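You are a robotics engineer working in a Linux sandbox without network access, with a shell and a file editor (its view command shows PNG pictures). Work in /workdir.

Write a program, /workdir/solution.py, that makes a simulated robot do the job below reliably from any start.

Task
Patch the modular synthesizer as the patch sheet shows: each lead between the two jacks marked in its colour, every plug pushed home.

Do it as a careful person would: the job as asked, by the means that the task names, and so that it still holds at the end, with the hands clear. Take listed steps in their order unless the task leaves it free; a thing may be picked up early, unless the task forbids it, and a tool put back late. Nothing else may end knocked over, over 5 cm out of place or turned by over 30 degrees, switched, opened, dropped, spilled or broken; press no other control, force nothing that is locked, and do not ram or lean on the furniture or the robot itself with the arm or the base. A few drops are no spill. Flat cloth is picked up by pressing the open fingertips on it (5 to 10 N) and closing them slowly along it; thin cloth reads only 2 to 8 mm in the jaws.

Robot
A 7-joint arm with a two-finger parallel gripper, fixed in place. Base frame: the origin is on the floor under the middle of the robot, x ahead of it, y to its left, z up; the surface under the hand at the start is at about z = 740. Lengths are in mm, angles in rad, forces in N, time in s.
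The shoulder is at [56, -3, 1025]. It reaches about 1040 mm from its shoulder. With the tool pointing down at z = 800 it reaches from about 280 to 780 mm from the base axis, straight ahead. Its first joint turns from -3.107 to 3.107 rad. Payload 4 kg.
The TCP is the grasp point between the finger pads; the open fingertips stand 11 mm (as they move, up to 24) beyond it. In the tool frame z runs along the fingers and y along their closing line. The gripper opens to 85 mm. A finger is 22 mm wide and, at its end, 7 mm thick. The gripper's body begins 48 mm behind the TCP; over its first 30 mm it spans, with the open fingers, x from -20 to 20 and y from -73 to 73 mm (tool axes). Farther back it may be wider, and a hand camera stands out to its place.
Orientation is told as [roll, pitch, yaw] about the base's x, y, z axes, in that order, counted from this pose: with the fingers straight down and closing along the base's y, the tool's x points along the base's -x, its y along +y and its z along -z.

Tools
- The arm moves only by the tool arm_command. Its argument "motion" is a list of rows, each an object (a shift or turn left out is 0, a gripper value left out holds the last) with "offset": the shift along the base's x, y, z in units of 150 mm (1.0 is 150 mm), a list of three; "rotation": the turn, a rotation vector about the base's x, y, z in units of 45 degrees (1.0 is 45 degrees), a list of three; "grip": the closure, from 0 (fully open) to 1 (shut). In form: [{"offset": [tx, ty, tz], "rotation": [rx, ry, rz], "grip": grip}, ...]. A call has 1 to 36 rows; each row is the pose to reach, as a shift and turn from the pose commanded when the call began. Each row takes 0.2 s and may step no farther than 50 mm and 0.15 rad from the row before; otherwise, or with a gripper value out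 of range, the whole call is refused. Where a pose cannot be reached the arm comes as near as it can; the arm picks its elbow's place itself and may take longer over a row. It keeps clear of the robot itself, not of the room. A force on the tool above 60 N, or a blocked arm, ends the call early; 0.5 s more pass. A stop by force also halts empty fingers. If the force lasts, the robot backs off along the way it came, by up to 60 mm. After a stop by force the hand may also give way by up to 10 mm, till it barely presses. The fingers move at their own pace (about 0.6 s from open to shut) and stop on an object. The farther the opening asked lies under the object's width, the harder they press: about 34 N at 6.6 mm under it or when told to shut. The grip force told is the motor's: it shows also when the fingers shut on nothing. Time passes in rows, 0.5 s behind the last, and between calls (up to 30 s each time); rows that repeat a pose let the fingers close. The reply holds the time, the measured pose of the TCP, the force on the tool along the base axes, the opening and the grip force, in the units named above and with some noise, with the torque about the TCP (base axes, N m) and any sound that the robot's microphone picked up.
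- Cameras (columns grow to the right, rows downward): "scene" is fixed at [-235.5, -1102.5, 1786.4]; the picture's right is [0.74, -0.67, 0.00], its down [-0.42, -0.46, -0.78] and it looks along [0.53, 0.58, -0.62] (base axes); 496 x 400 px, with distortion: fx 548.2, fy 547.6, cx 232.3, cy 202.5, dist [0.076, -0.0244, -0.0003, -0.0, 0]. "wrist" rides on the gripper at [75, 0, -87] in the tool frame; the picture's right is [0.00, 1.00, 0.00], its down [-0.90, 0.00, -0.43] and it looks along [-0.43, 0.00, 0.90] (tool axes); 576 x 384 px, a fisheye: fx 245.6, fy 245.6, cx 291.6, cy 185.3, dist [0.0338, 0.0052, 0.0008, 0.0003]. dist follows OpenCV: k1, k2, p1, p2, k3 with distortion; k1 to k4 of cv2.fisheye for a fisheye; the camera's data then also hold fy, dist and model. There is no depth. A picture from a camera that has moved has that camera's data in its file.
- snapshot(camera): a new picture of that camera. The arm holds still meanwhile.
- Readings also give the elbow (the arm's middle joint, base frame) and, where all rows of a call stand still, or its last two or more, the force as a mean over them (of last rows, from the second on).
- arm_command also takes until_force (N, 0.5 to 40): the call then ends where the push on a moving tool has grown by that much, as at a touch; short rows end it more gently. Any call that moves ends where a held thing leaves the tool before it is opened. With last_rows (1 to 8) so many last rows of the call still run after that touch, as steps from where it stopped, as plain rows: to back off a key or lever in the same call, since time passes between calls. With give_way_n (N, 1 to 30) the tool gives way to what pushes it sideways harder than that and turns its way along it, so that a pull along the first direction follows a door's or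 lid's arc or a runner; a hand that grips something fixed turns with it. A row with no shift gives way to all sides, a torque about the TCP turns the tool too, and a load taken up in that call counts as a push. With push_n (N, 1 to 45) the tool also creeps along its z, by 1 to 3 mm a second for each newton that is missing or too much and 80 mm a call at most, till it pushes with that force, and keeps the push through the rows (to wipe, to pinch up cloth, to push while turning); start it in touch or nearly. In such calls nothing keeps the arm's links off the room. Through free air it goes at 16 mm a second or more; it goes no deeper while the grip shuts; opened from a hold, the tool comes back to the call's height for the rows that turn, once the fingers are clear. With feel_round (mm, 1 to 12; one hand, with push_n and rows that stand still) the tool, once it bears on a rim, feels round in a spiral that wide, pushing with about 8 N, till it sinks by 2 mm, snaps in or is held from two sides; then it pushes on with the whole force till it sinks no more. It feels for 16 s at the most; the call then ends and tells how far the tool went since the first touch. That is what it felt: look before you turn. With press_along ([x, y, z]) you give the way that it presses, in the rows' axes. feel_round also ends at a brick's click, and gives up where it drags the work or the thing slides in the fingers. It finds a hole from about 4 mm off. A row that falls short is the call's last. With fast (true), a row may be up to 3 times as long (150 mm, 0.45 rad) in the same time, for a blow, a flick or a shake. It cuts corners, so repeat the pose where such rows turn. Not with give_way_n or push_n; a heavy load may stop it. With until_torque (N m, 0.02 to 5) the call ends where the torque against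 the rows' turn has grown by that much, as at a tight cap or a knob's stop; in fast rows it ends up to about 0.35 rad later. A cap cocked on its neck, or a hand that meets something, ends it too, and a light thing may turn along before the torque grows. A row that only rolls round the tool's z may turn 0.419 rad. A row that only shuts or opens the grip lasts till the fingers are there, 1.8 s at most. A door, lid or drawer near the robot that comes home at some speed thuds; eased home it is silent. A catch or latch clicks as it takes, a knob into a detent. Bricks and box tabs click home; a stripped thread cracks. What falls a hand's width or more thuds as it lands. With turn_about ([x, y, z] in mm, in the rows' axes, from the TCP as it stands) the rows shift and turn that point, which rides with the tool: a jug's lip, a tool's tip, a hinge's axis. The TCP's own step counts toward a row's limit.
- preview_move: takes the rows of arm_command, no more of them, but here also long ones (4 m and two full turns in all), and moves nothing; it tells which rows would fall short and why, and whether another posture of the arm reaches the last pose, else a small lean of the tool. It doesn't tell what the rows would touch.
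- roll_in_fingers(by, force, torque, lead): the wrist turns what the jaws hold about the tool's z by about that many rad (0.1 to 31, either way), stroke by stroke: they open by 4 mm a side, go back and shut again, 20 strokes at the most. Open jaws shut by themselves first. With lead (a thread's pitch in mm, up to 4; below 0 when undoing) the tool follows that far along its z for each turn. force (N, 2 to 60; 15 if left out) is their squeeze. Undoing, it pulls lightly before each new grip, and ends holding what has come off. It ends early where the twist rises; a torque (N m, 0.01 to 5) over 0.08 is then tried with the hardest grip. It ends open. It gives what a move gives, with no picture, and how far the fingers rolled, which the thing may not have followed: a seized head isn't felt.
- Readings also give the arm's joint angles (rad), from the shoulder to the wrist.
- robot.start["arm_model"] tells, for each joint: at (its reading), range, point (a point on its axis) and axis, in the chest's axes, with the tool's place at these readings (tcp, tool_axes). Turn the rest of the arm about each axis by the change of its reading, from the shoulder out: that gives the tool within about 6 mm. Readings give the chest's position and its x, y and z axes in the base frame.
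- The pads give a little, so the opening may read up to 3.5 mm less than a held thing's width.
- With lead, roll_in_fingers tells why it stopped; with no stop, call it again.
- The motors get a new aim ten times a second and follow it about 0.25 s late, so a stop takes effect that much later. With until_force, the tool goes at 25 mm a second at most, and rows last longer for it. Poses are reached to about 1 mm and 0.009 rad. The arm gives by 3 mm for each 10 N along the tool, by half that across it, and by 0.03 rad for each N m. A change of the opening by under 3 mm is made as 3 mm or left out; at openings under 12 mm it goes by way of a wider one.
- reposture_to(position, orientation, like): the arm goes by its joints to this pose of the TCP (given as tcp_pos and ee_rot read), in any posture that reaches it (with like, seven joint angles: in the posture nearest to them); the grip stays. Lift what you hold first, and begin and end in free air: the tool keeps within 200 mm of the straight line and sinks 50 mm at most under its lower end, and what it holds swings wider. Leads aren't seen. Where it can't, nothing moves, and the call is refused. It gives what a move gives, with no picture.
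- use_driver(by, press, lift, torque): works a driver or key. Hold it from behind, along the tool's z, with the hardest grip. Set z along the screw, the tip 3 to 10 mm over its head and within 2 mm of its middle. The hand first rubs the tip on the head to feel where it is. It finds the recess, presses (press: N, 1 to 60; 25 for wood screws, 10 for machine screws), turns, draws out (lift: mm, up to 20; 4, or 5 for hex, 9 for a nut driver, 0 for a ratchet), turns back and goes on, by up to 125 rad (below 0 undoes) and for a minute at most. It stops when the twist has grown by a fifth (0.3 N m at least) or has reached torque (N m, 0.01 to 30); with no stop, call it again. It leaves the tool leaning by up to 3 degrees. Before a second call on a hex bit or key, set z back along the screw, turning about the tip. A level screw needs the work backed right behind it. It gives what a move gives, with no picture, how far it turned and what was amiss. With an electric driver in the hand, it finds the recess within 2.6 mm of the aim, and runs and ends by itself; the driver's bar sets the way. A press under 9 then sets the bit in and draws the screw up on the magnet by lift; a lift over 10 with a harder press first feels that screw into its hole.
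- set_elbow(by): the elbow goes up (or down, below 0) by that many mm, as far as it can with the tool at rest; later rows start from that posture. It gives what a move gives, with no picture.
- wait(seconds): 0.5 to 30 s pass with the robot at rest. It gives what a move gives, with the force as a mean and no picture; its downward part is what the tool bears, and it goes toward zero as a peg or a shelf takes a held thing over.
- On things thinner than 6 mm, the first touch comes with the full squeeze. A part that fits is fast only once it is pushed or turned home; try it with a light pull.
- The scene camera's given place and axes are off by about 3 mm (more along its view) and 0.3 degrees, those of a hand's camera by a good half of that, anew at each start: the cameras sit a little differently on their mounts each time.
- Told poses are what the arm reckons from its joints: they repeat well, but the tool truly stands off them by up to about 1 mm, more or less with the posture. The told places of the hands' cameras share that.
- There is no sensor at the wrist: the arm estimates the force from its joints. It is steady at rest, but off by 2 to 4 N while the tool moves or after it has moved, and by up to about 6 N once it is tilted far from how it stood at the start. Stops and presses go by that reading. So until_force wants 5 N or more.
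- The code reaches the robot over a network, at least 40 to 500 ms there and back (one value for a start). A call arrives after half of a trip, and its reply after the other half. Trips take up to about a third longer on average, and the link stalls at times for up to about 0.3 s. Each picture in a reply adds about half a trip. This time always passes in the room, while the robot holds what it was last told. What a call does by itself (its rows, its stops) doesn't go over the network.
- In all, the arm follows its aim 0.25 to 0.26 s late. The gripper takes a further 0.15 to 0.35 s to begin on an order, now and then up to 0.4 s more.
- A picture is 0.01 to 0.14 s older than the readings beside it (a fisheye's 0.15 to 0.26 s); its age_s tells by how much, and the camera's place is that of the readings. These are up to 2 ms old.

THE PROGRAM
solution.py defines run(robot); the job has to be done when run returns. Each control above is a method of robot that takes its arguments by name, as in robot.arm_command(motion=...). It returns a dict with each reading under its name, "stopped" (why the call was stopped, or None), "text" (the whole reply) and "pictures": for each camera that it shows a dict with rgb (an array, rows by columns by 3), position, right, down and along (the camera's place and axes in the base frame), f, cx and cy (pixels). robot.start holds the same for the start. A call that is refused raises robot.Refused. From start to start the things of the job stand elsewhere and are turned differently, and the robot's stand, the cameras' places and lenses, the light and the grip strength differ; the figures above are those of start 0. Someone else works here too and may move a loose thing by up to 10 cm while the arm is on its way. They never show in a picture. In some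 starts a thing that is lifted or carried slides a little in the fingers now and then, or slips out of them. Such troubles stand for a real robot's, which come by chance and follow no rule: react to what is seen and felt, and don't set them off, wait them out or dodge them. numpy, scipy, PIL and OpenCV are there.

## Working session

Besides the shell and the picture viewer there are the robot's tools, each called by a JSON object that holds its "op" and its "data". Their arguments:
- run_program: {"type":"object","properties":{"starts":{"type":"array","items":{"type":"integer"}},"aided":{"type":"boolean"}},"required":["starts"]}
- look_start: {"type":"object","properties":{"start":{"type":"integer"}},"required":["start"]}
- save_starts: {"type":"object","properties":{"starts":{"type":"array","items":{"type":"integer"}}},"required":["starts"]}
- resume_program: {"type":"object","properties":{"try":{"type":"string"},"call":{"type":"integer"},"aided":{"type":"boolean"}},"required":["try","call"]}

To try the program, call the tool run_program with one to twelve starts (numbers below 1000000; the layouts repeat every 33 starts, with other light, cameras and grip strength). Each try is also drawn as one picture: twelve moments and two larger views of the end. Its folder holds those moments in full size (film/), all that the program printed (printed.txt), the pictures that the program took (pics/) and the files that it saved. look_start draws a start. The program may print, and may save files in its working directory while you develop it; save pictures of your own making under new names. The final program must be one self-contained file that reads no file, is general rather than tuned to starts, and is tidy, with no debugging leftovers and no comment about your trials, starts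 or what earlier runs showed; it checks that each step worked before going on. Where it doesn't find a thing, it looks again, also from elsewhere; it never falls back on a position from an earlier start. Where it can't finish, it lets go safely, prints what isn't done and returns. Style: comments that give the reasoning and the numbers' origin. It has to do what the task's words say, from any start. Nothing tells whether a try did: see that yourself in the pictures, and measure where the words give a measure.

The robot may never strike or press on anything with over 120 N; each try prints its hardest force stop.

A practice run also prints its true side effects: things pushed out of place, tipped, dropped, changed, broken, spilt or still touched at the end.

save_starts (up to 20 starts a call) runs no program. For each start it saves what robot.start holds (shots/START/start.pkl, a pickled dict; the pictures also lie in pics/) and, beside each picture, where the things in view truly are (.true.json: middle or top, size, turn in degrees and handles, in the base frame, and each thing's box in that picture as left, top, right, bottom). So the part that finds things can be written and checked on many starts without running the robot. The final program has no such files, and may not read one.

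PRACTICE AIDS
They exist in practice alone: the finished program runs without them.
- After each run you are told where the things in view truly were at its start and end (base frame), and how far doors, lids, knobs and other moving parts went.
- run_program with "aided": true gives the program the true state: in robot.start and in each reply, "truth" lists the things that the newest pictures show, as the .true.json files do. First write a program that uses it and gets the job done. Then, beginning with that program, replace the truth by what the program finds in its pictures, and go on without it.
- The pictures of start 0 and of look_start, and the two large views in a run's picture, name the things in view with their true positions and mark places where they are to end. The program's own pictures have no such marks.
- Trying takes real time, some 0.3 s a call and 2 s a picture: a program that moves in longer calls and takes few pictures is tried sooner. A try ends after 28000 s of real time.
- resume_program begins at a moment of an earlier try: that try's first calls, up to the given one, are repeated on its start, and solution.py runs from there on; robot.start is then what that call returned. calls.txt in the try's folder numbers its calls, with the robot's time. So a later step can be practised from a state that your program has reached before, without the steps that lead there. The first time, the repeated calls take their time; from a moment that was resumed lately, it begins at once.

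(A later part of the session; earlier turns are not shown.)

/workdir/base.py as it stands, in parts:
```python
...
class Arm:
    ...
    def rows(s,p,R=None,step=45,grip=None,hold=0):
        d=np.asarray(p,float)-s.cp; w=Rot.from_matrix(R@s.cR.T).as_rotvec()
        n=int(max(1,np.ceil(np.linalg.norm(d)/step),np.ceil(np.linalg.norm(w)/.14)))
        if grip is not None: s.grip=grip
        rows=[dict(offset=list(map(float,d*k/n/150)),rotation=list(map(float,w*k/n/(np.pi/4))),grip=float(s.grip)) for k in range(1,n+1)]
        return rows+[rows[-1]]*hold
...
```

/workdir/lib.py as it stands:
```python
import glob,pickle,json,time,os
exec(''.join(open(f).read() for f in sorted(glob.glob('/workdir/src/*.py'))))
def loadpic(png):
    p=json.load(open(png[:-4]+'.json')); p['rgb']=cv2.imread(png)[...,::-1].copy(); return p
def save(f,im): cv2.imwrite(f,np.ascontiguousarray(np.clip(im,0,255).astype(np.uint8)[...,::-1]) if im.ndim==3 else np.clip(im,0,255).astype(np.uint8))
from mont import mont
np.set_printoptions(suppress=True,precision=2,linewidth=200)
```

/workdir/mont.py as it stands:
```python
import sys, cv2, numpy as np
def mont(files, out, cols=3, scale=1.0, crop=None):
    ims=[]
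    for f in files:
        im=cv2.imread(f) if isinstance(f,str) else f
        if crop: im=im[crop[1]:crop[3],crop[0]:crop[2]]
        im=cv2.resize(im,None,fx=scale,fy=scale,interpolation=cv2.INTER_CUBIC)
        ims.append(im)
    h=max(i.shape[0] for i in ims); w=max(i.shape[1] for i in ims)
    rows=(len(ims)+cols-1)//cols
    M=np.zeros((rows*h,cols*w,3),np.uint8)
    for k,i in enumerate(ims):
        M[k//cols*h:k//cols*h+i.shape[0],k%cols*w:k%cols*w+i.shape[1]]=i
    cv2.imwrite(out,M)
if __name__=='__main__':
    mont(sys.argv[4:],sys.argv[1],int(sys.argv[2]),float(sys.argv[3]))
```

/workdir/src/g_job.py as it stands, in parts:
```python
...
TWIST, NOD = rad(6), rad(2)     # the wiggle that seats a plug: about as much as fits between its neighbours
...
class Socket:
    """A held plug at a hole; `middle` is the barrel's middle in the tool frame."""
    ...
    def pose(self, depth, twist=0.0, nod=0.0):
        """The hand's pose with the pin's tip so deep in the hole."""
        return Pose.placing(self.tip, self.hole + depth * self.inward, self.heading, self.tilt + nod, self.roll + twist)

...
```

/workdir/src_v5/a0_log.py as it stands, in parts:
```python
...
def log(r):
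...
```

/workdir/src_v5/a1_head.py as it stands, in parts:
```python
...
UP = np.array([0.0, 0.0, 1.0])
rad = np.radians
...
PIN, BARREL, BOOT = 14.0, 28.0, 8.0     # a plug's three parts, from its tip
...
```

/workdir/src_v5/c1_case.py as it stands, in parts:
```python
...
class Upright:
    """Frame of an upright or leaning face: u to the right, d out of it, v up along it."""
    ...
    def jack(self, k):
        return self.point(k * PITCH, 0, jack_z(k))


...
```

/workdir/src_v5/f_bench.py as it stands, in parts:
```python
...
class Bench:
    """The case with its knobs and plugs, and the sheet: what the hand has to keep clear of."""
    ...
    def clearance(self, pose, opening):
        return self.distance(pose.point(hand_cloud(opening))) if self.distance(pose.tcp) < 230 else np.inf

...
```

```bash
cd /workdir; cat src/a0_log.py; grep -n "" runs/025_start244/log.txt | awk -F: '$1>95 && $1<215' | cut -c1-200 | grep -E "t=|notes|TROUBLE" | awk '{print}' | sed -E 's/F ?=?\[[^]]*\]//' | head -130
```

```text
LOG = []


def log(r):
    if isinstance(r, dict):
        import numpy as np
        r = "   t=%.1f p=%s f=%s w=%.1f j=%s %s %s" % (r["t"], r["tcp_pos"], r["force"], r["grip_width"], np.round(r["joint angles"], 1).tolist(), r["stopped"] or "",
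            " ".join(l for l in r["text"].splitlines() if l.split(":")[0] not in ("t", "tcp_pos", "ee_rot", "force", "wrist_torque", "grip_width", "gripper_force", "joint angles", "elbow", "chest position", "chest axes", "stopped") and not l.startswith("joints allow"))[:260])
    with open("log.txt", "a") as f:
        f.write(str(r) + "\n")


96:   t=213.2 p=[399.0, -140.2, 936.0] f=[-0.2, -0.2, 0.9] w=84.8 j=[-0.9, 0.2, -0.6, 2.1, 0.1, 0.7, 0.2]  
97:   t=215.2 p=[468.7, -261.2, 935.7] f=[0.0, -0.9, 1.3] w=84.8 j=[-1.0, 0.5, -0.5, 1.7, 0.2, 0.9, 0.4]  
98:   t=217.0 p=[378.8, -368.9, 936.2] f=[1.2, -1.8, 0.2] w=84.8 j=[-1.3, 0.5, -0.5, 1.7, 0.1, 0.9, 0.7]  
99:notes 
100:   t=221.8 p=[348.2, -266.2, 936.5] f=[0.7, -0.7, 0.6] w=84.8 j=[-1.3, 0.3, -0.6, 2.0, 0.1, 0.8, 0.6]  
101:   t=223.7 p=[417.7, -387.8, 935.9] f=[1.1, -0.1, 0.6] w=84.8 j=[-1.2, 0.6, -0.5, 1.5, 0.2, 1.0, 0.6]  
102:   t=225.7 p=[327.5, -495.0, 936.0] f=[-0.2, -0.6, -0.2] w=84.8 j=[-1.4, 0.7, -0.5, 1.3, 0.2, 1.1, 0.9]  
103:notes 
104:   t=231.1 p=[363.6, -312.0, 936.2] f=[-0.9, -2.0, 1.4] w=84.8 j=[-1.3, 0.4, -0.5, 1.8, 0.1, 0.8, 0.6]  
105:   t=233.0 p=[453.4, -204.6, 935.8] f=[-0.3, -1.7, 0.1] w=84.8 j=[-0.9, 0.4, -0.5, 1.8, 0.2, 0.8, 0.3]  
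106:   t=234.8 p=[383.2, -82.9, 936.1] f=[-0.6, -1.9, 0.7] w=84.8 j=[-0.8, 0.1, -0.6, 2.2, 0.1, 0.7, 0.1]  
107:notes [0.85 0.62 0.06 2.65 0.78 0.  ] [219. 196. 744.] -3 [ 0.81  0.63  0.05  3.34  0.94 -0.02] [248. 197. 749.] 5
108:   t=240.2 p=[249.9, -117.0, 936.3] f=[1.3, -1.2, 1.0] w=84.8 j=[-1.1, -0.2, -0.3, 2.4, -0.2, 0.8, 0.8]  
109:   t=242.2 p=[320.7, -239.3, 936.1] f=[0.7, -0.4, 0.5] w=84.8 j=[-1.1, 0.2, -0.3, 2.1, -0.1, 0.8, 0.8]  
110:   t=244.1 p=[229.5, -346.0, 936.7] f=[-1.0, -0.8, 1.0] w=84.8 j=[-1.4, 0.3, -0.2, 1.9, -0.1, 0.9, 1.2]  
111:notes 
112:   t=251.3 p=[317.9, 78.4, 936.4] f=[-0.4, -1.2, 0.4] w=84.8 j=[-1.1, -0.1, -1.3, 2.3, -0.1, 0.7, -0.2]  
113:   t=253.5 p=[406.7, 185.6, 935.4] f=[-0.2, -1.1, 0.1] w=84.8 j=[-1.7, -0.5, -1.9, 2.0, -0.5, 0.9, -0.0]  
114:   t=255.3 p=[336.6, 306.8, 936.3] f=[-0.7, -1.1, 1.2] w=84.8 j=[-1.4, -0.6, -1.9, 1.9, -0.5, 1.0, -0.4]  
115:notes 
116:   t=260.6 p=[508.1, -159.9, 936.5] f=[0.4, -0.9, 1.3] w=84.8 j=[-2.9, -0.6, -2.2, 1.7, -0.7, 1.0, 0.9]  
117:   t=262.7 p=[570.0, -265.0, 936.4] f=[-0.1, -0.9, 1.6] w=84.8 j=[-3.1, -1.1, -1.5, 1.4, -1.3, 1.7, 1.2]  out of reach, approached as far as the arm can: row 5 (row 5: joint 1 at its end (1 is at 
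118:TROUBLE the arm fell short of its aim
119:   t=263.5 p=[570.0, -264.8, 936.9] f=[-0.1, -0.9, 1.6] w=84.8 j=[-3.1, -1.1, -1.5, 1.4, -1.3, 1.7, 1.2]  mean force: [-0.13, -1.0, 1.63]
120:   t=264.2 p=[570.0, -264.8, 936.9] f=[-0.2, -1.0, 1.6] w=84.8 j=[-3.1, -1.1, -1.5, 1.4, -1.3, 1.7, 1.2]  mean force: [-0.13, -1.0, 1.64]
121:   t=265.0 p=[570.0, -264.8, 936.9] f=[-0.2, -1.0, 1.6] w=84.8 j=[-3.1, -1.1, -1.5, 1.4, -1.3, 1.7, 1.2]  mean force: [-0.13, -1.01, 1.64]
122:   t=265.8 p=[570.0, -264.8, 936.9] f=[-0.1, -1.0, 1.7] w=84.8 j=[-3.1, -1.1, -1.5, 1.4, -1.3, 1.7, 1.2]  mean force: [-0.12, -1.0, 1.63]
123:   t=266.9 p=[569.7, -263.2, 961.5] f=[-1.0, -0.1, 0.0] w=84.8 j=[-3.1, -1.1, -1.5, 1.3, -1.2, 1.7, 1.2]  out of reach, approached as far as the arm can: row 2 (row 2: joint 1 at its end (1 is at 
124:TROUBLE the arm fell short of its aim
125:   t=267.6 p=[569.6, -263.1, 961.1] f=[-1.1, -0.1, 0.0] w=84.8 j=[-3.1, -1.1, -1.5, 1.3, -1.2, 1.7, 1.2]  mean force: [-1.05, -0.15, 0.02]
126:   t=268.4 p=[569.6, -263.1, 961.1] f=[-1.1, -0.2, 0.1] w=84.8 j=[-3.1, -1.1, -1.5, 1.3, -1.2, 1.7, 1.2]  mean force: [-1.06, -0.15, 0.03]
127:   t=269.1 p=[569.7, -263.1, 961.1] f=[-1.0, -0.1, 0.0] w=84.8 j=[-3.1, -1.1, -1.5, 1.3, -1.2, 1.7, 1.2]  mean force: [-1.07, -0.16, 0.04]
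128:   t=269.9 p=[569.6, -263.1, 961.1] f=[-1.0, -0.1, 0.1] w=84.8 j=[-3.1, -1.1, -1.5, 1.3, -1.2, 1.7, 1.2]  mean force: [-1.07, -0.17, 0.03]
129:   t=270.8 p=[570.2, -262.1, 981.8] f=[1.0, -1.2, 0.0] w=84.8 j=[-3.1, -1.0, -1.6, 1.3, -1.2, 1.7, 1.2]  out of reach, approached as far as the arm can: row 2 (row 2: joint 1 at its end (1 is at t
130:TROUBLE the arm fell short of its aim
131:   t=271.6 p=[570.0, -262.2, 981.6] f=[1.0, -1.2, 0.1] w=84.8 j=[-3.1, -1.0, -1.6, 1.3, -1.2, 1.7, 1.2]  mean force: [1.01, -1.15, 0.02]
132:   t=272.3 p=[570.0, -262.2, 981.6] f=[1.0, -1.1, 0.0] w=84.8 j=[-3.1, -1.0, -1.6, 1.3, -1.2, 1.7, 1.2]  mean force: [1.01, -1.15, 0.01]
133:   t=273.1 p=[570.0, -262.2, 981.6] f=[1.0, -1.2, 0.1] w=84.8 j=[-3.1, -1.0, -1.6, 1.3, -1.2, 1.7, 1.2]  mean force: [1.03, -1.15, 0.0]
134:   t=273.8 p=[570.0, -262.2, 981.6] f=[0.9, -1.2, 0.0] w=84.8 j=[-3.1, -1.0, -1.6, 1.3, -1.2, 1.7, 1.2]  mean force: [1.04, -1.16, 0.0]
135:   t=274.8 p=[570.6, -261.2, 992.7] f=[0.6, 0.2, 0.8] w=84.8 j=[-3.1, -1.0, -1.6, 1.3, -1.2, 1.7, 1.2]  out of reach, approached as far as the arm can: row 2 (row 2: joint 1 at its end (1 is at th
136:TROUBLE the arm fell short of its aim
137:   t=275.5 p=[570.6, -261.2, 992.8] f=[0.7, 0.1, 0.8] w=84.8 j=[-3.1, -1.0, -1.6, 1.3, -1.2, 1.7, 1.2]  mean force: [0.64, 0.17, 0.77]
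138:   t=276.3 p=[570.6, -261.2, 992.8] f=[0.6, 0.2, 0.7] w=84.8 j=[-3.1, -1.0, -1.6, 1.3, -1.2, 1.7, 1.2]  mean force: [0.66, 0.15, 0.76]
139:   t=277.1 p=[570.6, -261.2, 992.8] f=[0.6, 0.2, 0.7] w=84.8 j=[-3.1, -1.0, -1.6, 1.3, -1.2, 1.7, 1.2]  mean force: [0.66, 0.15, 0.77]
140:   t=277.8 p=[570.6, -261.2, 992.8] f=[0.7, 0.1, 0.8] w=84.8 j=[-3.1, -1.0, -1.6, 1.3, -1.2, 1.7, 1.2]  mean force: [0.66, 0.13, 0.75]
141:   t=278.8 p=[571.4, -259.1, 1004.3] f=[0.9, -1.3, 0.6] w=84.8 j=[-3.1, -1.0, -1.5, 1.3, -1.2, 1.7, 1.1]  out of reach, approached as far as the arm can: row 2 (row 2: joint 1 at its end (1 is at 
142:TROUBLE the arm fell short of its aim
143:   t=279.5 p=[571.3, -259.2, 1004.2] f=[0.9, -1.2, 0.7] w=84.8 j=[-3.1, -1.0, -1.5, 1.3, -1.2, 1.7, 1.1]  mean force: [0.9, -1.16, 0.63]
144:   t=280.3 p=[571.3, -259.2, 1004.2] f=[0.8, -1.1, 0.6] w=84.8 j=[-3.1, -1.0, -1.5, 1.3, -1.2, 1.7, 1.1]  mean force: [0.88, -1.14, 0.63]
145:   t=281.0 p=[571.3, -259.2, 1004.2] f=[0.9, -1.2, 0.6] w=84.8 j=[-3.1, -1.0, -1.5, 1.3, -1.2, 1.7, 1.1]  mean force: [0.9, -1.14, 0.63]
146:   t=281.8 p=[571.3, -259.2, 1004.2] f=[0.9, -1.1, 0.6] w=84.8 j=[-3.1, -1.0, -1.5, 1.3, -1.2, 1.7, 1.1]  mean force: [0.91, -1.13, 0.62]
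148:   t=282.7 p=[572.1, -258.4, 1014.1] f=[-0.1, -1.1, -0.4] w=84.8 j=[-3.1, -1.0, -1.5, 1.2, -1.2, 1.7, 1.1]  out of reach, approached as far as the arm can: row 2 (row 2: joint 1 at its end (1 is a
149:   t=290.5 p=[484.8, -111.8, 1024.7] f=[0.2, -1.1, 2.1] w=84.8 j=[-0.3, 0.3, -0.0, 1.5, 0.0, 1.3, 0.2]  
150:   t=292.3 p=[387.2, -90.9, 937.1] f=[1.9, -0.6, 1.3] w=84.8 j=[-0.3, 0.1, -0.0, 2.2, -0.1, 0.7, 0.3]  
151:   t=294.3 p=[459.4, -213.4, 935.1] f=[1.5, 0.2, 0.6] w=84.8 j=[-0.5, 0.4, 0.0, 1.8, -0.1, 0.8, 0.5]  
152:   t=296.2 p=[368.6, -319.7, 936.9] f=[0.4, -0.8, 0.6] w=84.8 j=[-0.8, 0.4, 0.1, 1.8, -0.2, 0.9, 0.9]  
153:notes [ 0.85  0.58  0.03  1.88  0.64 -0.01] [220. 196. 749.] -13
154:   t=301.9 p=[300.2, -121.4, 936.1] f=[0.4, -1.3, 0.6] w=84.8 j=[-0.6, -0.0, -0.0, 2.3, -0.1, 0.7, 0.6]  
155:   t=303.8 p=[390.0, -13.6, 936.3] f=[0.4, -1.1, 0.9] w=84.8 j=[-0.3, 0.1, -0.3, 2.2, 0.1, 0.7, -0.1]  
156:   t=305.6 p=[319.8, 106.8, 935.6] f=[0.6, -1.2, 0.4] w=84.8 j=[-0.0, 0.0, -0.5, 2.3, 0.1, 0.7, -0.7]  
157:notes 
158:   t=311.9 p=[398.7, -140.2, 936.3] f=[-0.4, -0.7, 0.3] w=84.8 j=[-0.5, 0.2, -0.1, 2.1, -0.1, 0.7, 0.4]  
159:   t=313.9 p=[469.0, -260.9, 936.2] f=[0.6, -1.1, 0.0] w=84.8 j=[-0.7, 0.4, -0.1, 1.7, -0.1, 0.9, 0.6]  
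160:   t=315.8 p=[379.3, -369.1, 936.4] f=[0.0, -1.3, 1.5] w=84.8 j=[-1.0, 0.4, -0.1, 1.7, -0.1, 0.9, 0.9]  
161:notes 
162:   t=321.2 p=[347.9, -265.6, 936.4] f=[1.3, -1.1, -0.1] w=84.8 j=[-0.9, 0.2, -0.1, 2.0, -0.1, 0.8, 0.8]  
163:   t=323.1 p=[417.9, -388.2, 936.8] f=[-0.1, -0.1, 1.6] w=84.8 j=[-0.9, 0.5, -0.0, 1.5, -0.1, 1.0, 0.9]  
164:   t=325.1 p=[327.6, -495.3, 936.5] f=[1.3, -1.2, 1.0] w=84.8 j=[-1.2, 0.6, -0.0, 1.4, -0.2, 1.1, 1.1]  
165:notes [ 0.91  0.54  0.6   2.78  0.85 -0.29] [250. 172. 750.] -3
166:   t=331.1 p=[364.0, -310.9, 935.9] f=[1.0, -1.5, 0.7] w=84.8 j=[-0.9, 0.3, -0.1, 1.8, -0.1, 0.8, 0.9]  
167:   t=333.0 p=[453.7, -203.2, 936.8] f=[1.2, -0.8, -0.2] w=84.8 j=[-0.6, 0.3, -0.1, 1.9, -0.1, 0.8, 0.5]  
168:   t=334.8 p=[382.7, -82.5, 936.0] f=[1.0, -0.7, 0.8] w=84.8 j=[-0.4, 0.1, -0.1, 2.2, -0.0, 0.7, 0.2]  
169:notes 
170:   t=340.2 p=[250.6, -117.0, 936.3] f=[1.3, -0.8, 0.8] w=84.8 j=[-0.6, -0.2, 0.1, 2.4, -0.1, 0.7, 0.7]  
171:   t=342.1 p=[319.8, -238.5, 936.0] f=[0.8, -1.6, 1.2] w=84.8 j=[-0.7, 0.2, 0.2, 2.1, -0.2, 0.8, 0.9]  
172:   t=344.1 p=[230.2, -345.9, 937.0] f=[-0.3, -1.1, 0.9] w=84.8 j=[-1.1, 0.3, 0.2, 2.0, -0.3, 0.9, 1.4]  
173:notes 
174:   t=351.4 p=[317.5, 77.9, 936.1] f=[0.7, -1.7, 1.2] w=84.8 j=[-0.4, -0.0, -0.7, 2.3, 0.1, 0.7, -0.5]  
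175:   t=353.3 p=[407.1, 186.1, 935.6] f=[1.2, -1.5, 1.2] w=84.8 j=[-0.0, 0.3, -0.7, 2.0, 0.5, 0.8, -1.1]  
176:   t=355.2 p=[337.0, 307.2, 935.7] f=[0.4, -1.7, 0.7] w=84.8 j=[0.4, 0.4, -0.7, 1.9, 0.5, 1.0, -1.5]  
177:notes 
178:   t=360.4 p=[507.9, -160.4, 936.7] f=[0.3, -0.7, 0.7] w=84.8 j=[-0.8, 0.5, -0.7, 1.7, 0.3, 0.9, -0.0]  
179:   t=362.3 p=[578.0, -280.8, 936.0] f=[-0.2, -0.7, 1.0] w=84.8 j=[-0.8, 0.7, -0.6, 1.3, 0.4, 1.1, 0.2]  
180:   t=364.1 p=[487.4, -388.5, 936.1] f=[0.6, -1.0, 1.8] w=84.8 j=[-1.1, 0.7, -0.6, 1.3, 0.3, 1.1, 0.4]  
181:notes [0.92 0.41 0.07 1.92 0.91 0.  ] [247.  94. 751.] 1 [0.9  0.54 0.02 3.53 1.31 0.  ] [216.  98. 747.] 6 [ 0.82  0.76  0.53  2.14  0.51 -0.35] [244.  54. 752.] 2
182:   t=369.6 p=[267.5, -284.8, 936.5] f=[0.0, -1.6, 0.9] w=84.8 j=[-1.8, 0.3, -0.8, 2.0, 0.1, 0.8, 0.8]  
183:   t=371.4 p=[358.2, -177.3, 936.2] f=[0.5, 0.0, -0.6] w=84.8 j=[-1.3, 0.2, -0.9, 2.1, 0.2, 0.7, 0.3]  
184:   t=373.3 p=[288.6, -57.0, 936.2] f=[1.4, -1.0, 1.1] w=84.8 j=[-1.4, -0.2, -0.9, 2.4, -0.4, 0.8, 0.7]  
185:notes 
186:   t=380.6 p=[433.0, 258.5, 935.8] f=[0.6, 0.0, 1.1] w=84.8 j=[-1.7, -0.7, -1.8, 1.8, -0.7, 1.1, -0.0]  
187:   t=382.4 p=[522.8, 366.2, 936.0] f=[0.2, -0.8, 1.0] w=84.8 j=[-1.9, -0.9, -1.9, 1.3, -0.8, 1.3, -0.2]  
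188:   t=384.3 p=[452.7, 487.6, 936.8] f=[1.1, -0.8, 2.4] w=84.8 j=[-1.8, -1.0, -1.9, 1.0, -0.8, 1.4, -0.5]  
189:notes 
190:TROUBLE no loose green plug was found
191:   t=386.6 p=[453.2, 487.0, 936.4] f=[1.7, -1.2, 1.1] w=84.8 j=[-1.8, -1.0, -1.9, 1.0, -0.8, 1.4, -0.5]  mean force: [1.75, -1.19, 1.1]
192:   t=387.4 p=[453.2, 487.0, 936.4] f=[1.8, -1.2, 1.1] w=84.8 j=[-1.8, -1.0, -1.9, 1.0, -0.8, 1.4, -0.5]  mean force: [1.75, -1.2, 1.1]
193:   t=388.1 p=[453.2, 487.0, 936.4] f=[1.8, -1.2, 1.1] w=84.8 j=[-1.8, -1.0, -1.9, 1.0, -0.8, 1.4, -0.5]  mean force: [1.75, -1.21, 1.09]
194:   t=388.9 p=[453.2, 487.0, 936.4] f=[1.7, -1.2, 1.1] w=84.8 j=[-1.8, -1.0, -1.9, 1.0, -0.8, 1.4, -0.5]  mean force: [1.77, -1.23, 1.08]
195:   t=390.9 p=[453.0, 487.4, 1023.1] f=[-0.4, -1.3, 0.7] w=84.8 j=[-1.8, -0.9, -1.9, 0.8, -0.8, 1.6, -0.6]  
196:TROUBLE the robot refused a move: it found no way there; nothing moved
197:   t=391.8 p=[452.9, 487.4, 1023.2] f=[-0.4, -1.2, 0.6] w=84.8 j=[-1.8, -0.9, -1.9, 0.8, -0.8, 1.6, -0.6]  mean force: [-0.46, -1.3, 0.66]
198:   t=392.5 p=[452.9, 487.4, 1023.2] f=[-0.5, -1.3, 0.6] w=84.8 j=[-1.8, -0.9, -1.9, 0.8, -0.8, 1.6, -0.6]  mean force: [-0.47, -1.28, 0.65]
199:   t=393.3 p=[453.0, 487.4, 1023.2] f=[-0.5, -1.2, 0.6] w=84.8 j=[-1.8, -0.9, -1.9, 0.8, -0.8, 1.6, -0.6]  mean force: [-0.46, -1.3, 0.63]
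200:   t=394.0 p=[452.9, 487.4, 1023.2] f=[-0.5, -1.3, 0.7] w=84.8 j=[-1.8, -0.9, -1.9, 0.8, -0.8, 1.6, -0.6]  mean force: [-0.46, -1.32, 0.64]
201:   t=395.0 p=[453.3, 487.2, 1024.4] f=[-0.6, -0.8, 0.7] w=84.8 j=[-1.8, -0.9, -1.9, 0.8, -0.8, 1.6, -0.6]  
202:   t=406.1 p=[516.1, 254.0, 1023.7] f=[0.2, -2.0, -0.1] w=84.8 j=[0.7, 0.5, 0.4, 1.2, -0.2, 1.4, -0.4]  
203:   t=409.1 p=[387.6, -90.4, 936.0] f=[0.9, -0.6, 1.8] w=84.8 j=[0.2, 0.1, 0.6, 2.2, -0.2, 0.7, 0.4]  
204:   t=411.7 p=[458.8, -213.3, 937.4] f=[1.0, -1.1, 0.2] w=84.8 j=[-0.1, 0.4, 0.6, 1.8, -0.4, 0.9, 0.8]  
205:   t=413.5 p=[369.1, -321.2, 935.7] f=[0.1, -1.8, 2.3] w=84.8 j=[-0.5, 0.4, 0.6, 1.8, -0.4, 0.9, 1.2]  
206:notes [ 0.86  0.57  0.05  1.95  0.66 -0.02] [220. 194. 748.] -11 [ 0.86  0.57  0.05  2.14  0.72 -0.03] [221. 194. 747.] -9
207:   t=418.9 p=[299.8, -120.5, 936.5] f=[1.1, -1.0, 1.2] w=84.8 j=[-0.1, -0.1, 0.5, 2.3, -0.1, 0.7, 0.5]  
208:   t=420.7 p=[390.5, -13.5, 936.0] f=[0.9, -0.8, 1.7] w=84.8 j=[0.1, 0.1, 0.2, 2.2, -0.0, 0.7, -0.0]  
209:   t=422.6 p=[319.5, 106.7, 936.6] f=[0.6, -1.5, 1.2] w=84.8 j=[0.4, -0.0, -0.1, 2.3, 0.1, 0.7, -0.7]  
210:notes 
211:   t=428.7 p=[399.4, -139.6, 936.6] f=[-0.1, -2.1, 1.5] w=84.8 j=[-0.0, 0.2, 0.5, 2.1, -0.2, 0.7, 0.6]  
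212:   t=430.6 p=[468.1, -262.5, 935.7] f=[0.0, -2.0, 1.1] w=84.8 j=[-0.3, 0.4, 0.4, 1.7, -0.4, 0.9, 0.8]  
213:   t=432.5 p=[378.7, -368.2, 936.3] f=[1.4, -0.1, 1.5] w=84.8 j=[-0.6, 0.5, 0.4, 1.7, -0.4, 1.0, 1.2]  
214:notes 
```

```bash
cd /workdir; cat > t11.py <<'E'
import re,glob,numpy as np
R=[]
for run in sorted(glob.glob('runs/02[1-5]_*')):
    L=[l for l in open(run+'/log.txt') if not l.startswith('   t')]; rows=[]
    for l in L:
        m=re.match(r'picked w=\S+ touch (\S+) r (\S+) m \[(.*?)\] tilt (\d+)',l)
        if m: p=(float(m[1]),float(m[2]),float(m[3].split()[2]),int(m[4]))
        m=re.match(r'felt (\S+) depth (\S+) off \[(.*?)\]',l)
        if m: rows.append((*p,int(m[1]),float(m[2]),*map(float,m[3].split())))
    A=np.array(rows); ok=A[:,5]>5; B=A[ok]; bd=(B[:,0]>745)&(B[:,0]<752)
    print(run[5:],'n',len(A),'miss',(~ok).sum(),'board touch %.1f±%.1f'%(np.median(B[bd,0]),B[bd,0].std()),'r %.1f'%np.median(B[:,1]),'zoff %.1f±%.1f'%(np.median(B[:,8]),B[:,8].std()),'z-r %.1f±%.1f'%(np.median(B[:,8]-B[:,1]),(B[:,8]-B[:,1]).std()),'x %.1f±%.1f'%(np.median(B[:,6]),B[:,6].std()),[r[1:].round(1).tolist() for r in A[~ok]] or '')
    R.append(B)
B=np.concatenate(R); print(np.polyfit(B[:,1],B[:,8],1),B[:,8].std(),(B[:,8]-B[:,1]).std(),np.median(B[:,8]-B[:,1]),np.median(B[:,6]))
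E
python3 t11.py
```

```text
021_start102 n 14 miss 0 board touch 749.3±0.2 r -0.7 zoff -1.2±0.4 z-r -0.7±0.4 x 3.0±0.2 
021_start35 n 14 miss 0 board touch 749.5±0.1 r -0.4 zoff -0.8±0.3 z-r -0.4±0.4 x 1.0±0.4 
021_start45 n 18 miss 3 board touch 750.8±0.3 r 0.7 zoff -0.1±0.4 z-r -0.8±0.6 x 1.7±0.6 [[0.0, 19.5, 10.0, -2.0, 1.5, 4.7, -1.5, 4.7], [0.0, 19.5, 10.0, -2.0, 2.4, -4.1, -2.4, -0.4], [0.0, 19.8, 10.0, 0.0, 2.5, -2.1, -2.5, -2.1]]
021_start64 n 14 miss 0 board touch 749.6±0.1 r -0.3 zoff -0.9±0.8 z-r -0.6±0.8 x -0.9±0.3 
022_start110 n 14 miss 0 board touch 750.3±0.2 r 0.3 zoff -0.1±0.5 z-r -0.5±0.4 x -0.4±0.4 
022_start115 n 14 miss 0 board touch 748.9±0.3 r -1.0 zoff -1.4±0.5 z-r -0.4±0.4 x -0.1±0.4 
022_start131 n 13 miss 0 board touch 749.4±0.2 r -0.5 zoff -1.0±0.6 z-r -0.5±0.5 x -0.2±0.5 
022_start148 n 14 miss 0 board touch 749.5±1.1 r -0.5 zoff -0.9±0.9 z-r -0.5±0.8 x 4.5±0.3 
022_start152 n 14 miss 0 board touch 749.5±0.1 r -0.4 zoff -1.1±0.5 z-r -0.7±0.5 x -0.6±0.6 
022_start78 n 14 miss 0 board touch 748.8±0.2 r -1.1 zoff -1.4±0.2 z-r -0.2±0.3 x -1.0±0.3 
023_start131 n 14 miss 0 board touch 749.4±0.2 r -0.5 zoff -1.3±0.5 z-r -0.8±0.5 x 0.2±0.4 
023_start148 n 14 miss 0 board touch 749.4±0.1 r -0.6 zoff -0.8±0.3 z-r -0.3±0.3 x 1.6±0.2 
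023_start170 n 14 miss 0 board touch 749.5±0.1 r -0.4 zoff -0.7±0.3 z-r -0.3±0.2 x -0.6±0.3 
023_start185 n 16 miss 2 board touch 749.6±0.1 r -0.4 zoff -0.9±1.0 z-r -0.5±1.0 x -0.1±0.2 [[-0.5, 21.8, 10.0, -3.0, 3.1, 0.0, -3.1, -5.1], [-0.5, 21.8, 10.0, -3.0, 3.6, 0.1, -3.6, -4.9]]
024_start202 n 14 miss 0 board touch 749.2±0.1 r -0.7 zoff -1.2±0.5 z-r -0.6±0.5 x 0.2±0.4 
024_start205 n 14 miss 0 board touch 749.6±0.1 r -0.3 zoff -1.1±0.5 z-r -0.7±0.5 x 0.4±0.2 
024_start208 n 14 miss 0 board touch 749.3±0.1 r -0.6 zoff -1.3±0.4 z-r -0.7±0.3 x -0.6±0.4 
024_start213 n 14 miss 0 board touch 749.4±0.3 r -0.5 zoff -0.9±0.8 z-r -0.5±0.7 x -1.5±0.3 
024_start216 n 14 miss 0 board touch 750.1±0.6 r 0.2 zoff -0.2±0.9 z-r -0.5±0.9 x 1.1±0.4 
024_start219 n 14 miss 0 board touch 749.5±0.1 r -0.4 zoff -0.9±0.4 z-r -0.6±0.4 x -0.4±0.4 
024_start221 n 14 miss 0 board touch 749.5±0.1 r -0.4 zoff -0.7±0.4 z-r -0.3±0.4 x -0.6±0.2 
024_start225 n 14 miss 0 board touch 749.5±0.1 r -0.4 zoff -1.1±0.6 z-r -0.6±0.6 x -0.5±0.3 
025_start237 n 14 miss 0 board touch 749.4±0.1 r -0.5 zoff -0.9±0.3 z-r -0.4±0.3 x 1.1±0.4 
025_start240 n 14 miss 0 board touch 749.7±0.1 r -0.2 zoff -0.7±0.6 z-r -0.6±0.6 x -0.9±0.5 
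025_start241 n 14 miss 0 board touch 749.5±0.1 r -0.4 zoff -0.9±0.5 z-r -0.4±0.5 x -0.3±0.3 
025_start244 n 10 miss 2 board touch 747.5±0.3 r -1.6 zoff -2.4±1.4 z-r -0.2±0.5 x 0.6±0.3 [[-2.4, 21.5, 10.0, 6.0, 4.4, 1.7, -4.4, -7.9], [-2.4, 21.5, 10.0, 6.0, 3.5, 1.6, -3.5, -10.2]]
025_start248 n 14 miss 0 board touch 749.9±0.1 r -0.1 zoff -0.6±0.5 z-r -0.5±0.5 x -0.8±0.3 
025_start250 n 14 miss 0 board touch 749.1±0.2 r -0.9 zoff -1.3±0.6 z-r -0.5±0.5 x -1.6±0.6 
025_start253 n 14 miss 0 board touch 749.1±0.2 r -0.8 zoff -1.3±0.4 z-r -0.5±0.4 x -0.6±0.3 
025_start255 n 14 miss 0 board touch 749.8±0.4 r -0.1 zoff -0.9±0.6 z-r -0.6±0.6 x 1.2±0.2 
025_start256 n 14 miss 0 board touch 749.5±0.1 r -0.5 zoff -1.1±0.3 z-r -0.6±0.3 x 0.4±0.5 
025_start259 n 14 miss 0 board touch 749.3±0.1 r -0.6 zoff -1.4±0.6 z-r -0.8±0.6 x -0.9±0.2 
025_start260 n 14 miss 0 board touch 748.8±0.1 r -1.1 zoff -1.4±0.6 z-r -0.3±0.5 x 0.6±0.3 
025_start261 n 14 miss 0 board touch 749.0±0.3 r -0.9 zoff -1.3±0.6 z-r -0.5±0.5 x 0.6±0.4 
[ 0.82913082 -0.65794007] 0.6782812205970151 0.5680612394380767 -0.5 -0.1
```

```bash
cd /workdir; cat > t12.py <<'E'
from lib import *
b=Bench(); b.case=Upright(500,0,0)
for k,pl in ((-6,{-7:'r',-4:'r'}),(-6,{-7:'r'}),(4,{5:'r',6:'r',2:'r'}),(0,{1:'r',2:'r',-2:'r'}),(-3,{-4:'r',-2:'r',-5:'r',-1:'r'}),(2,{4:'r',0:'r'})):
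  b.plugged=pl; s=''
  for dz in (0,-1):
    s+=' | dz%d'%dz
    for mz in (16,18,19,20,21,22,23):
      def room(lean):
        poses=[Socket(b.case.jack(k)+dz*UP,0,np.array([3.5,0,mz]),*lean).pose(PIN,t) for t in (-TWIST,TWIST)]
        return min(3,*(b.clearance(p,15) for p in poses))
      l=max(product([rad(10)],rad([0,5,-5,15,-15,20,-20,25,-25])),key=room)
      s+=' %d:%.1f/%d'%(mz,room(l),np.degrees(l[1]).round())
  print(k,list(pl),s)
E
python3 t12.py; grep -h "^room" runs/02[345]_*/log.txt | sort | uniq -c | sort -k3 -n | head -40
```

```text
-6 [-7, -4]  | dz0 16:0.0/0 18:0.0/0 19:0.2/25 20:1.2/25 21:2.1/25 22:2.8/25 23:3.0/25 | dz-1 16:0.0/0 18:0.0/0 19:0.0/0 20:0.2/25 21:1.1/25 22:2.1/25 23:3.0/25
-6 [-7]  | dz0 16:0.0/0 18:0.0/0 19:0.2/25 20:1.2/25 21:2.1/25 22:2.8/25 23:3.0/25 | dz-1 16:0.0/0 18:0.0/0 19:0.0/0 20:0.2/25 21:1.1/25 22:2.1/25 23:3.0/25
4 [5, 6, 2]  | dz0 16:0.0/0 18:0.0/0 19:0.2/-25 20:1.2/-25 21:2.1/-25 22:2.8/-25 23:3.0/-25 | dz-1 16:0.0/0 18:0.0/0 19:0.0/0 20:0.2/-25 21:1.1/-25 22:2.1/-25 23:3.0/-25
0 [1, 2, -2]  | dz0 16:0.0/0 18:0.0/0 19:0.2/-25 20:1.2/-25 21:2.1/-25 22:2.8/-25 23:3.0/-25 | dz-1 16:0.0/0 18:0.0/0 19:0.0/0 20:0.2/-25 21:1.1/-25 22:2.1/-25 23:3.0/-25
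-3 [-4, -2, -5, -1]  | dz0 16:3.0/0 18:3.0/0 19:3.0/0 20:3.0/0 21:3.0/0 22:3.0/0 23:3.0/0 | dz-1 16:3.0/0 18:3.0/0 19:3.0/0 20:3.0/0 21:3.0/0 22:3.0/0 23:3.0/0
2 [4, 0]  | dz0 16:3.0/0 18:3.0/0 19:3.0/0 20:3.0/0 21:3.0/0 22:3.0/0 23:3.0/0 | dz-1 16:3.0/0 18:3.0/0 19:3.0/0 20:3.0/0 21:3.0/0 22:3.0/0 23:3.0/0
      1 room 0.0 lean [10. 25.]
      6 room 0.0 lean [10.  0.]
      1 room 0.1 lean [10. 25.]
      3 room 0.2 lean [10. 25.]
      1 room 0.3 lean [10. 25.]
      1 room 1.2 lean [10. 25.]
      2 room 1.3 lean [10. 25.]
      5 room 1.4 lean [10. 25.]
      1 room 1.5 lean [10. 25.]
      1 room 1.6 lean [10. 25.]
      1 room 1.7 lean [10. 25.]
      2 room 1.8 lean [10. 25.]
      1 room 1.9 lean [10. 25.]
      1 room 2.0 lean [10. 25.]
      3 room 2.1 lean [10. 25.]
      3 room 2.3 lean [10. 25.]
      1 room 2.4 lean [10. 25.]
      1 room 2.5 lean [10. 25.]
      1 room 2.6 lean [10. 20.]
      1 room 2.9 lean [10. 15.]
    309 room 3.0 lean [10.  0.]
```

```bash
cd /workdir; cat > t12.py <<'E'
from lib import *
b=Bench(); b.case=Upright(500,0,0)
for k,pl in ((-6,{-7:'r',-4:'r'}),(4,{5:'r',6:'r',2:'r'})):
  b.plugged=pl
  for mz in (16,18,19,20,21,22):
    s=''
    for roll in (15,20,25,28,30,33,36,40):
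      r=[min(*(b.clearance(Socket(b.case.jack(k),0,np.array([3.5,0,mz]),rad(10),rad(roll)*(1 if k<0 else -1)).pose(PIN,t),15) for t in (-TWIST,TWIST)),9)]
      s+=' %d:%.1f'%(roll,r[0])
    print(k,mz,s)
E
python3 t12.py
```

```text
-6 16  15:0.0 20:0.0 25:0.0 28:0.0 30:0.0 33:0.0 36:0.0 40:0.0
-6 18  15:0.0 20:0.0 25:0.0 28:0.0 30:0.0 33:0.0 36:0.0 40:0.0
-6 19  15:0.0 20:0.0 25:0.2 28:0.0 30:0.0 33:0.0 36:0.0 40:0.0
-6 20  15:0.0 20:0.0 25:1.2 28:0.0 30:0.0 33:0.0 36:0.0 40:0.0
-6 21  15:0.0 20:0.0 25:2.1 28:0.2 30:0.2 33:0.0 36:0.0 40:0.0
-6 22  15:0.0 20:0.0 25:2.8 28:0.4 30:0.4 33:0.0 36:0.0 40:0.0
4 16  15:0.0 20:0.0 25:0.0 28:0.0 30:0.0 33:0.0 36:0.0 40:0.0
4 18  15:0.0 20:0.0 25:0.0 28:0.0 30:0.0 33:0.0 36:0.0 40:0.0
4 19  15:0.0 20:0.0 25:0.2 28:0.0 30:0.0 33:0.0 36:0.0 40:0.0
4 20  15:0.0 20:0.0 25:1.2 28:0.0 30:0.0 33:0.0 36:0.0 40:0.0
4 21  15:0.0 20:0.0 25:2.1 28:0.2 30:0.2 33:0.0 36:0.0 40:0.0
4 22  15:0.0 20:0.0 25:2.8 28:0.4 30:0.4 33:0.0 36:0.0 40:0.0
```

```bash
cd /workdir; sed -i 's/for roll in (15,20,25,28,30,33,36,40)/for roll in (20,21,22,23,24,25,26,27)/; s/,(4,{5:.r.,6:.r.,2:.r.}))/,)/' t12.py; python3 t12.py; grep -h -B3 -A6 "^room [12]\.[0-9] lean" runs/025_start2[56]*/log.txt | grep -E "^(room|felt|seat|picked)" | cut -c1-150 | head -40
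```

```text
-6 16  20:0.0 21:0.0 22:0.0 23:0.0 24:0.0 25:0.0 26:0.0 27:0.0
-6 18  20:0.0 21:0.0 22:0.0 23:0.0 24:0.0 25:0.0 26:0.0 27:0.0
-6 19  20:0.0 21:0.0 22:0.0 23:0.0 24:0.0 25:0.2 26:0.0 27:0.0
-6 20  20:0.0 21:0.0 22:0.3 23:0.6 24:0.9 25:1.2 26:0.6 27:0.0
-6 21  20:0.0 21:0.2 22:0.9 23:1.5 24:1.8 25:2.1 26:1.5 27:0.3
-6 22  20:0.0 21:0.5 22:1.2 23:1.9 24:2.6 25:2.8 26:2.3 27:1.1
room 2.6 lean [10. 20.]
felt -2 depth 8.5 off [-1.9 -8.5 -1.5] 
seat ahead [ 0.  -7.5  1.9] F [1.6 4.6 0.3] depth 13.6 heard: snap
room 1.6 lean [10. 25.]
felt -6 depth 8.9 off [-1.3 -8.9 -1.2] 
seat ahead [-0.  -7.5  1.9] F [1.7 4.5 0. ] depth 12.5 
room 1.4 lean [10. 25.]
felt -6 depth 9.0 off [-0.3 -9.  -1. ] 
seat ahead [ 0.  -7.5  1.9] F [1.7 6.7 2.4] depth 13.6 heard: snap
room 2.5 lean [10. 25.]
felt -6 depth 8.1 off [ 1.3 -8.1  0.3] 
seat ahead [ 0.  -7.5  1.9] F [ 0.  10.5 -1.1] depth 10.7 
room 2.9 lean [10. 15.]
felt -4 depth 9.4 off [ 0.9 -9.4 -1.2] 
seat ahead [-0.  -7.5  1.9] F [-0.6  4.7  0.1] depth 14.2 heard: snap
room 1.8 lean [10. 25.]
felt -6 depth 8.3 off [ 1.1 -8.3 -1.2] 
seat ahead [ 0.  -7.5  1.9] F [ 0.7  4.  -2.8] depth 14.0 heard: snap
room 1.4 lean [10. 25.]
felt -6 depth 9.0 off [-1.  -9.  -1.4] 
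seat ahead [-0.  -7.5  1.9] F [ 1.1  2.8 -2.2] depth 14.5 heard: snap
room 1.2 lean [10. 25.]
felt -6 depth 10.4 off [  1.1 -10.4  -1. ] 
seat ahead [ 0.  -7.5  1.9] F [ 0.8  5.3 -1.2] depth 15.3 heard: snap
room 2.0 lean [10. 25.]
felt -6 depth 10.6 off [ -0.4 -10.6  -1.2] 
seat ahead [-0.  -7.5  1.9] F [2.7 8.4 0. ] depth 11.5 
```

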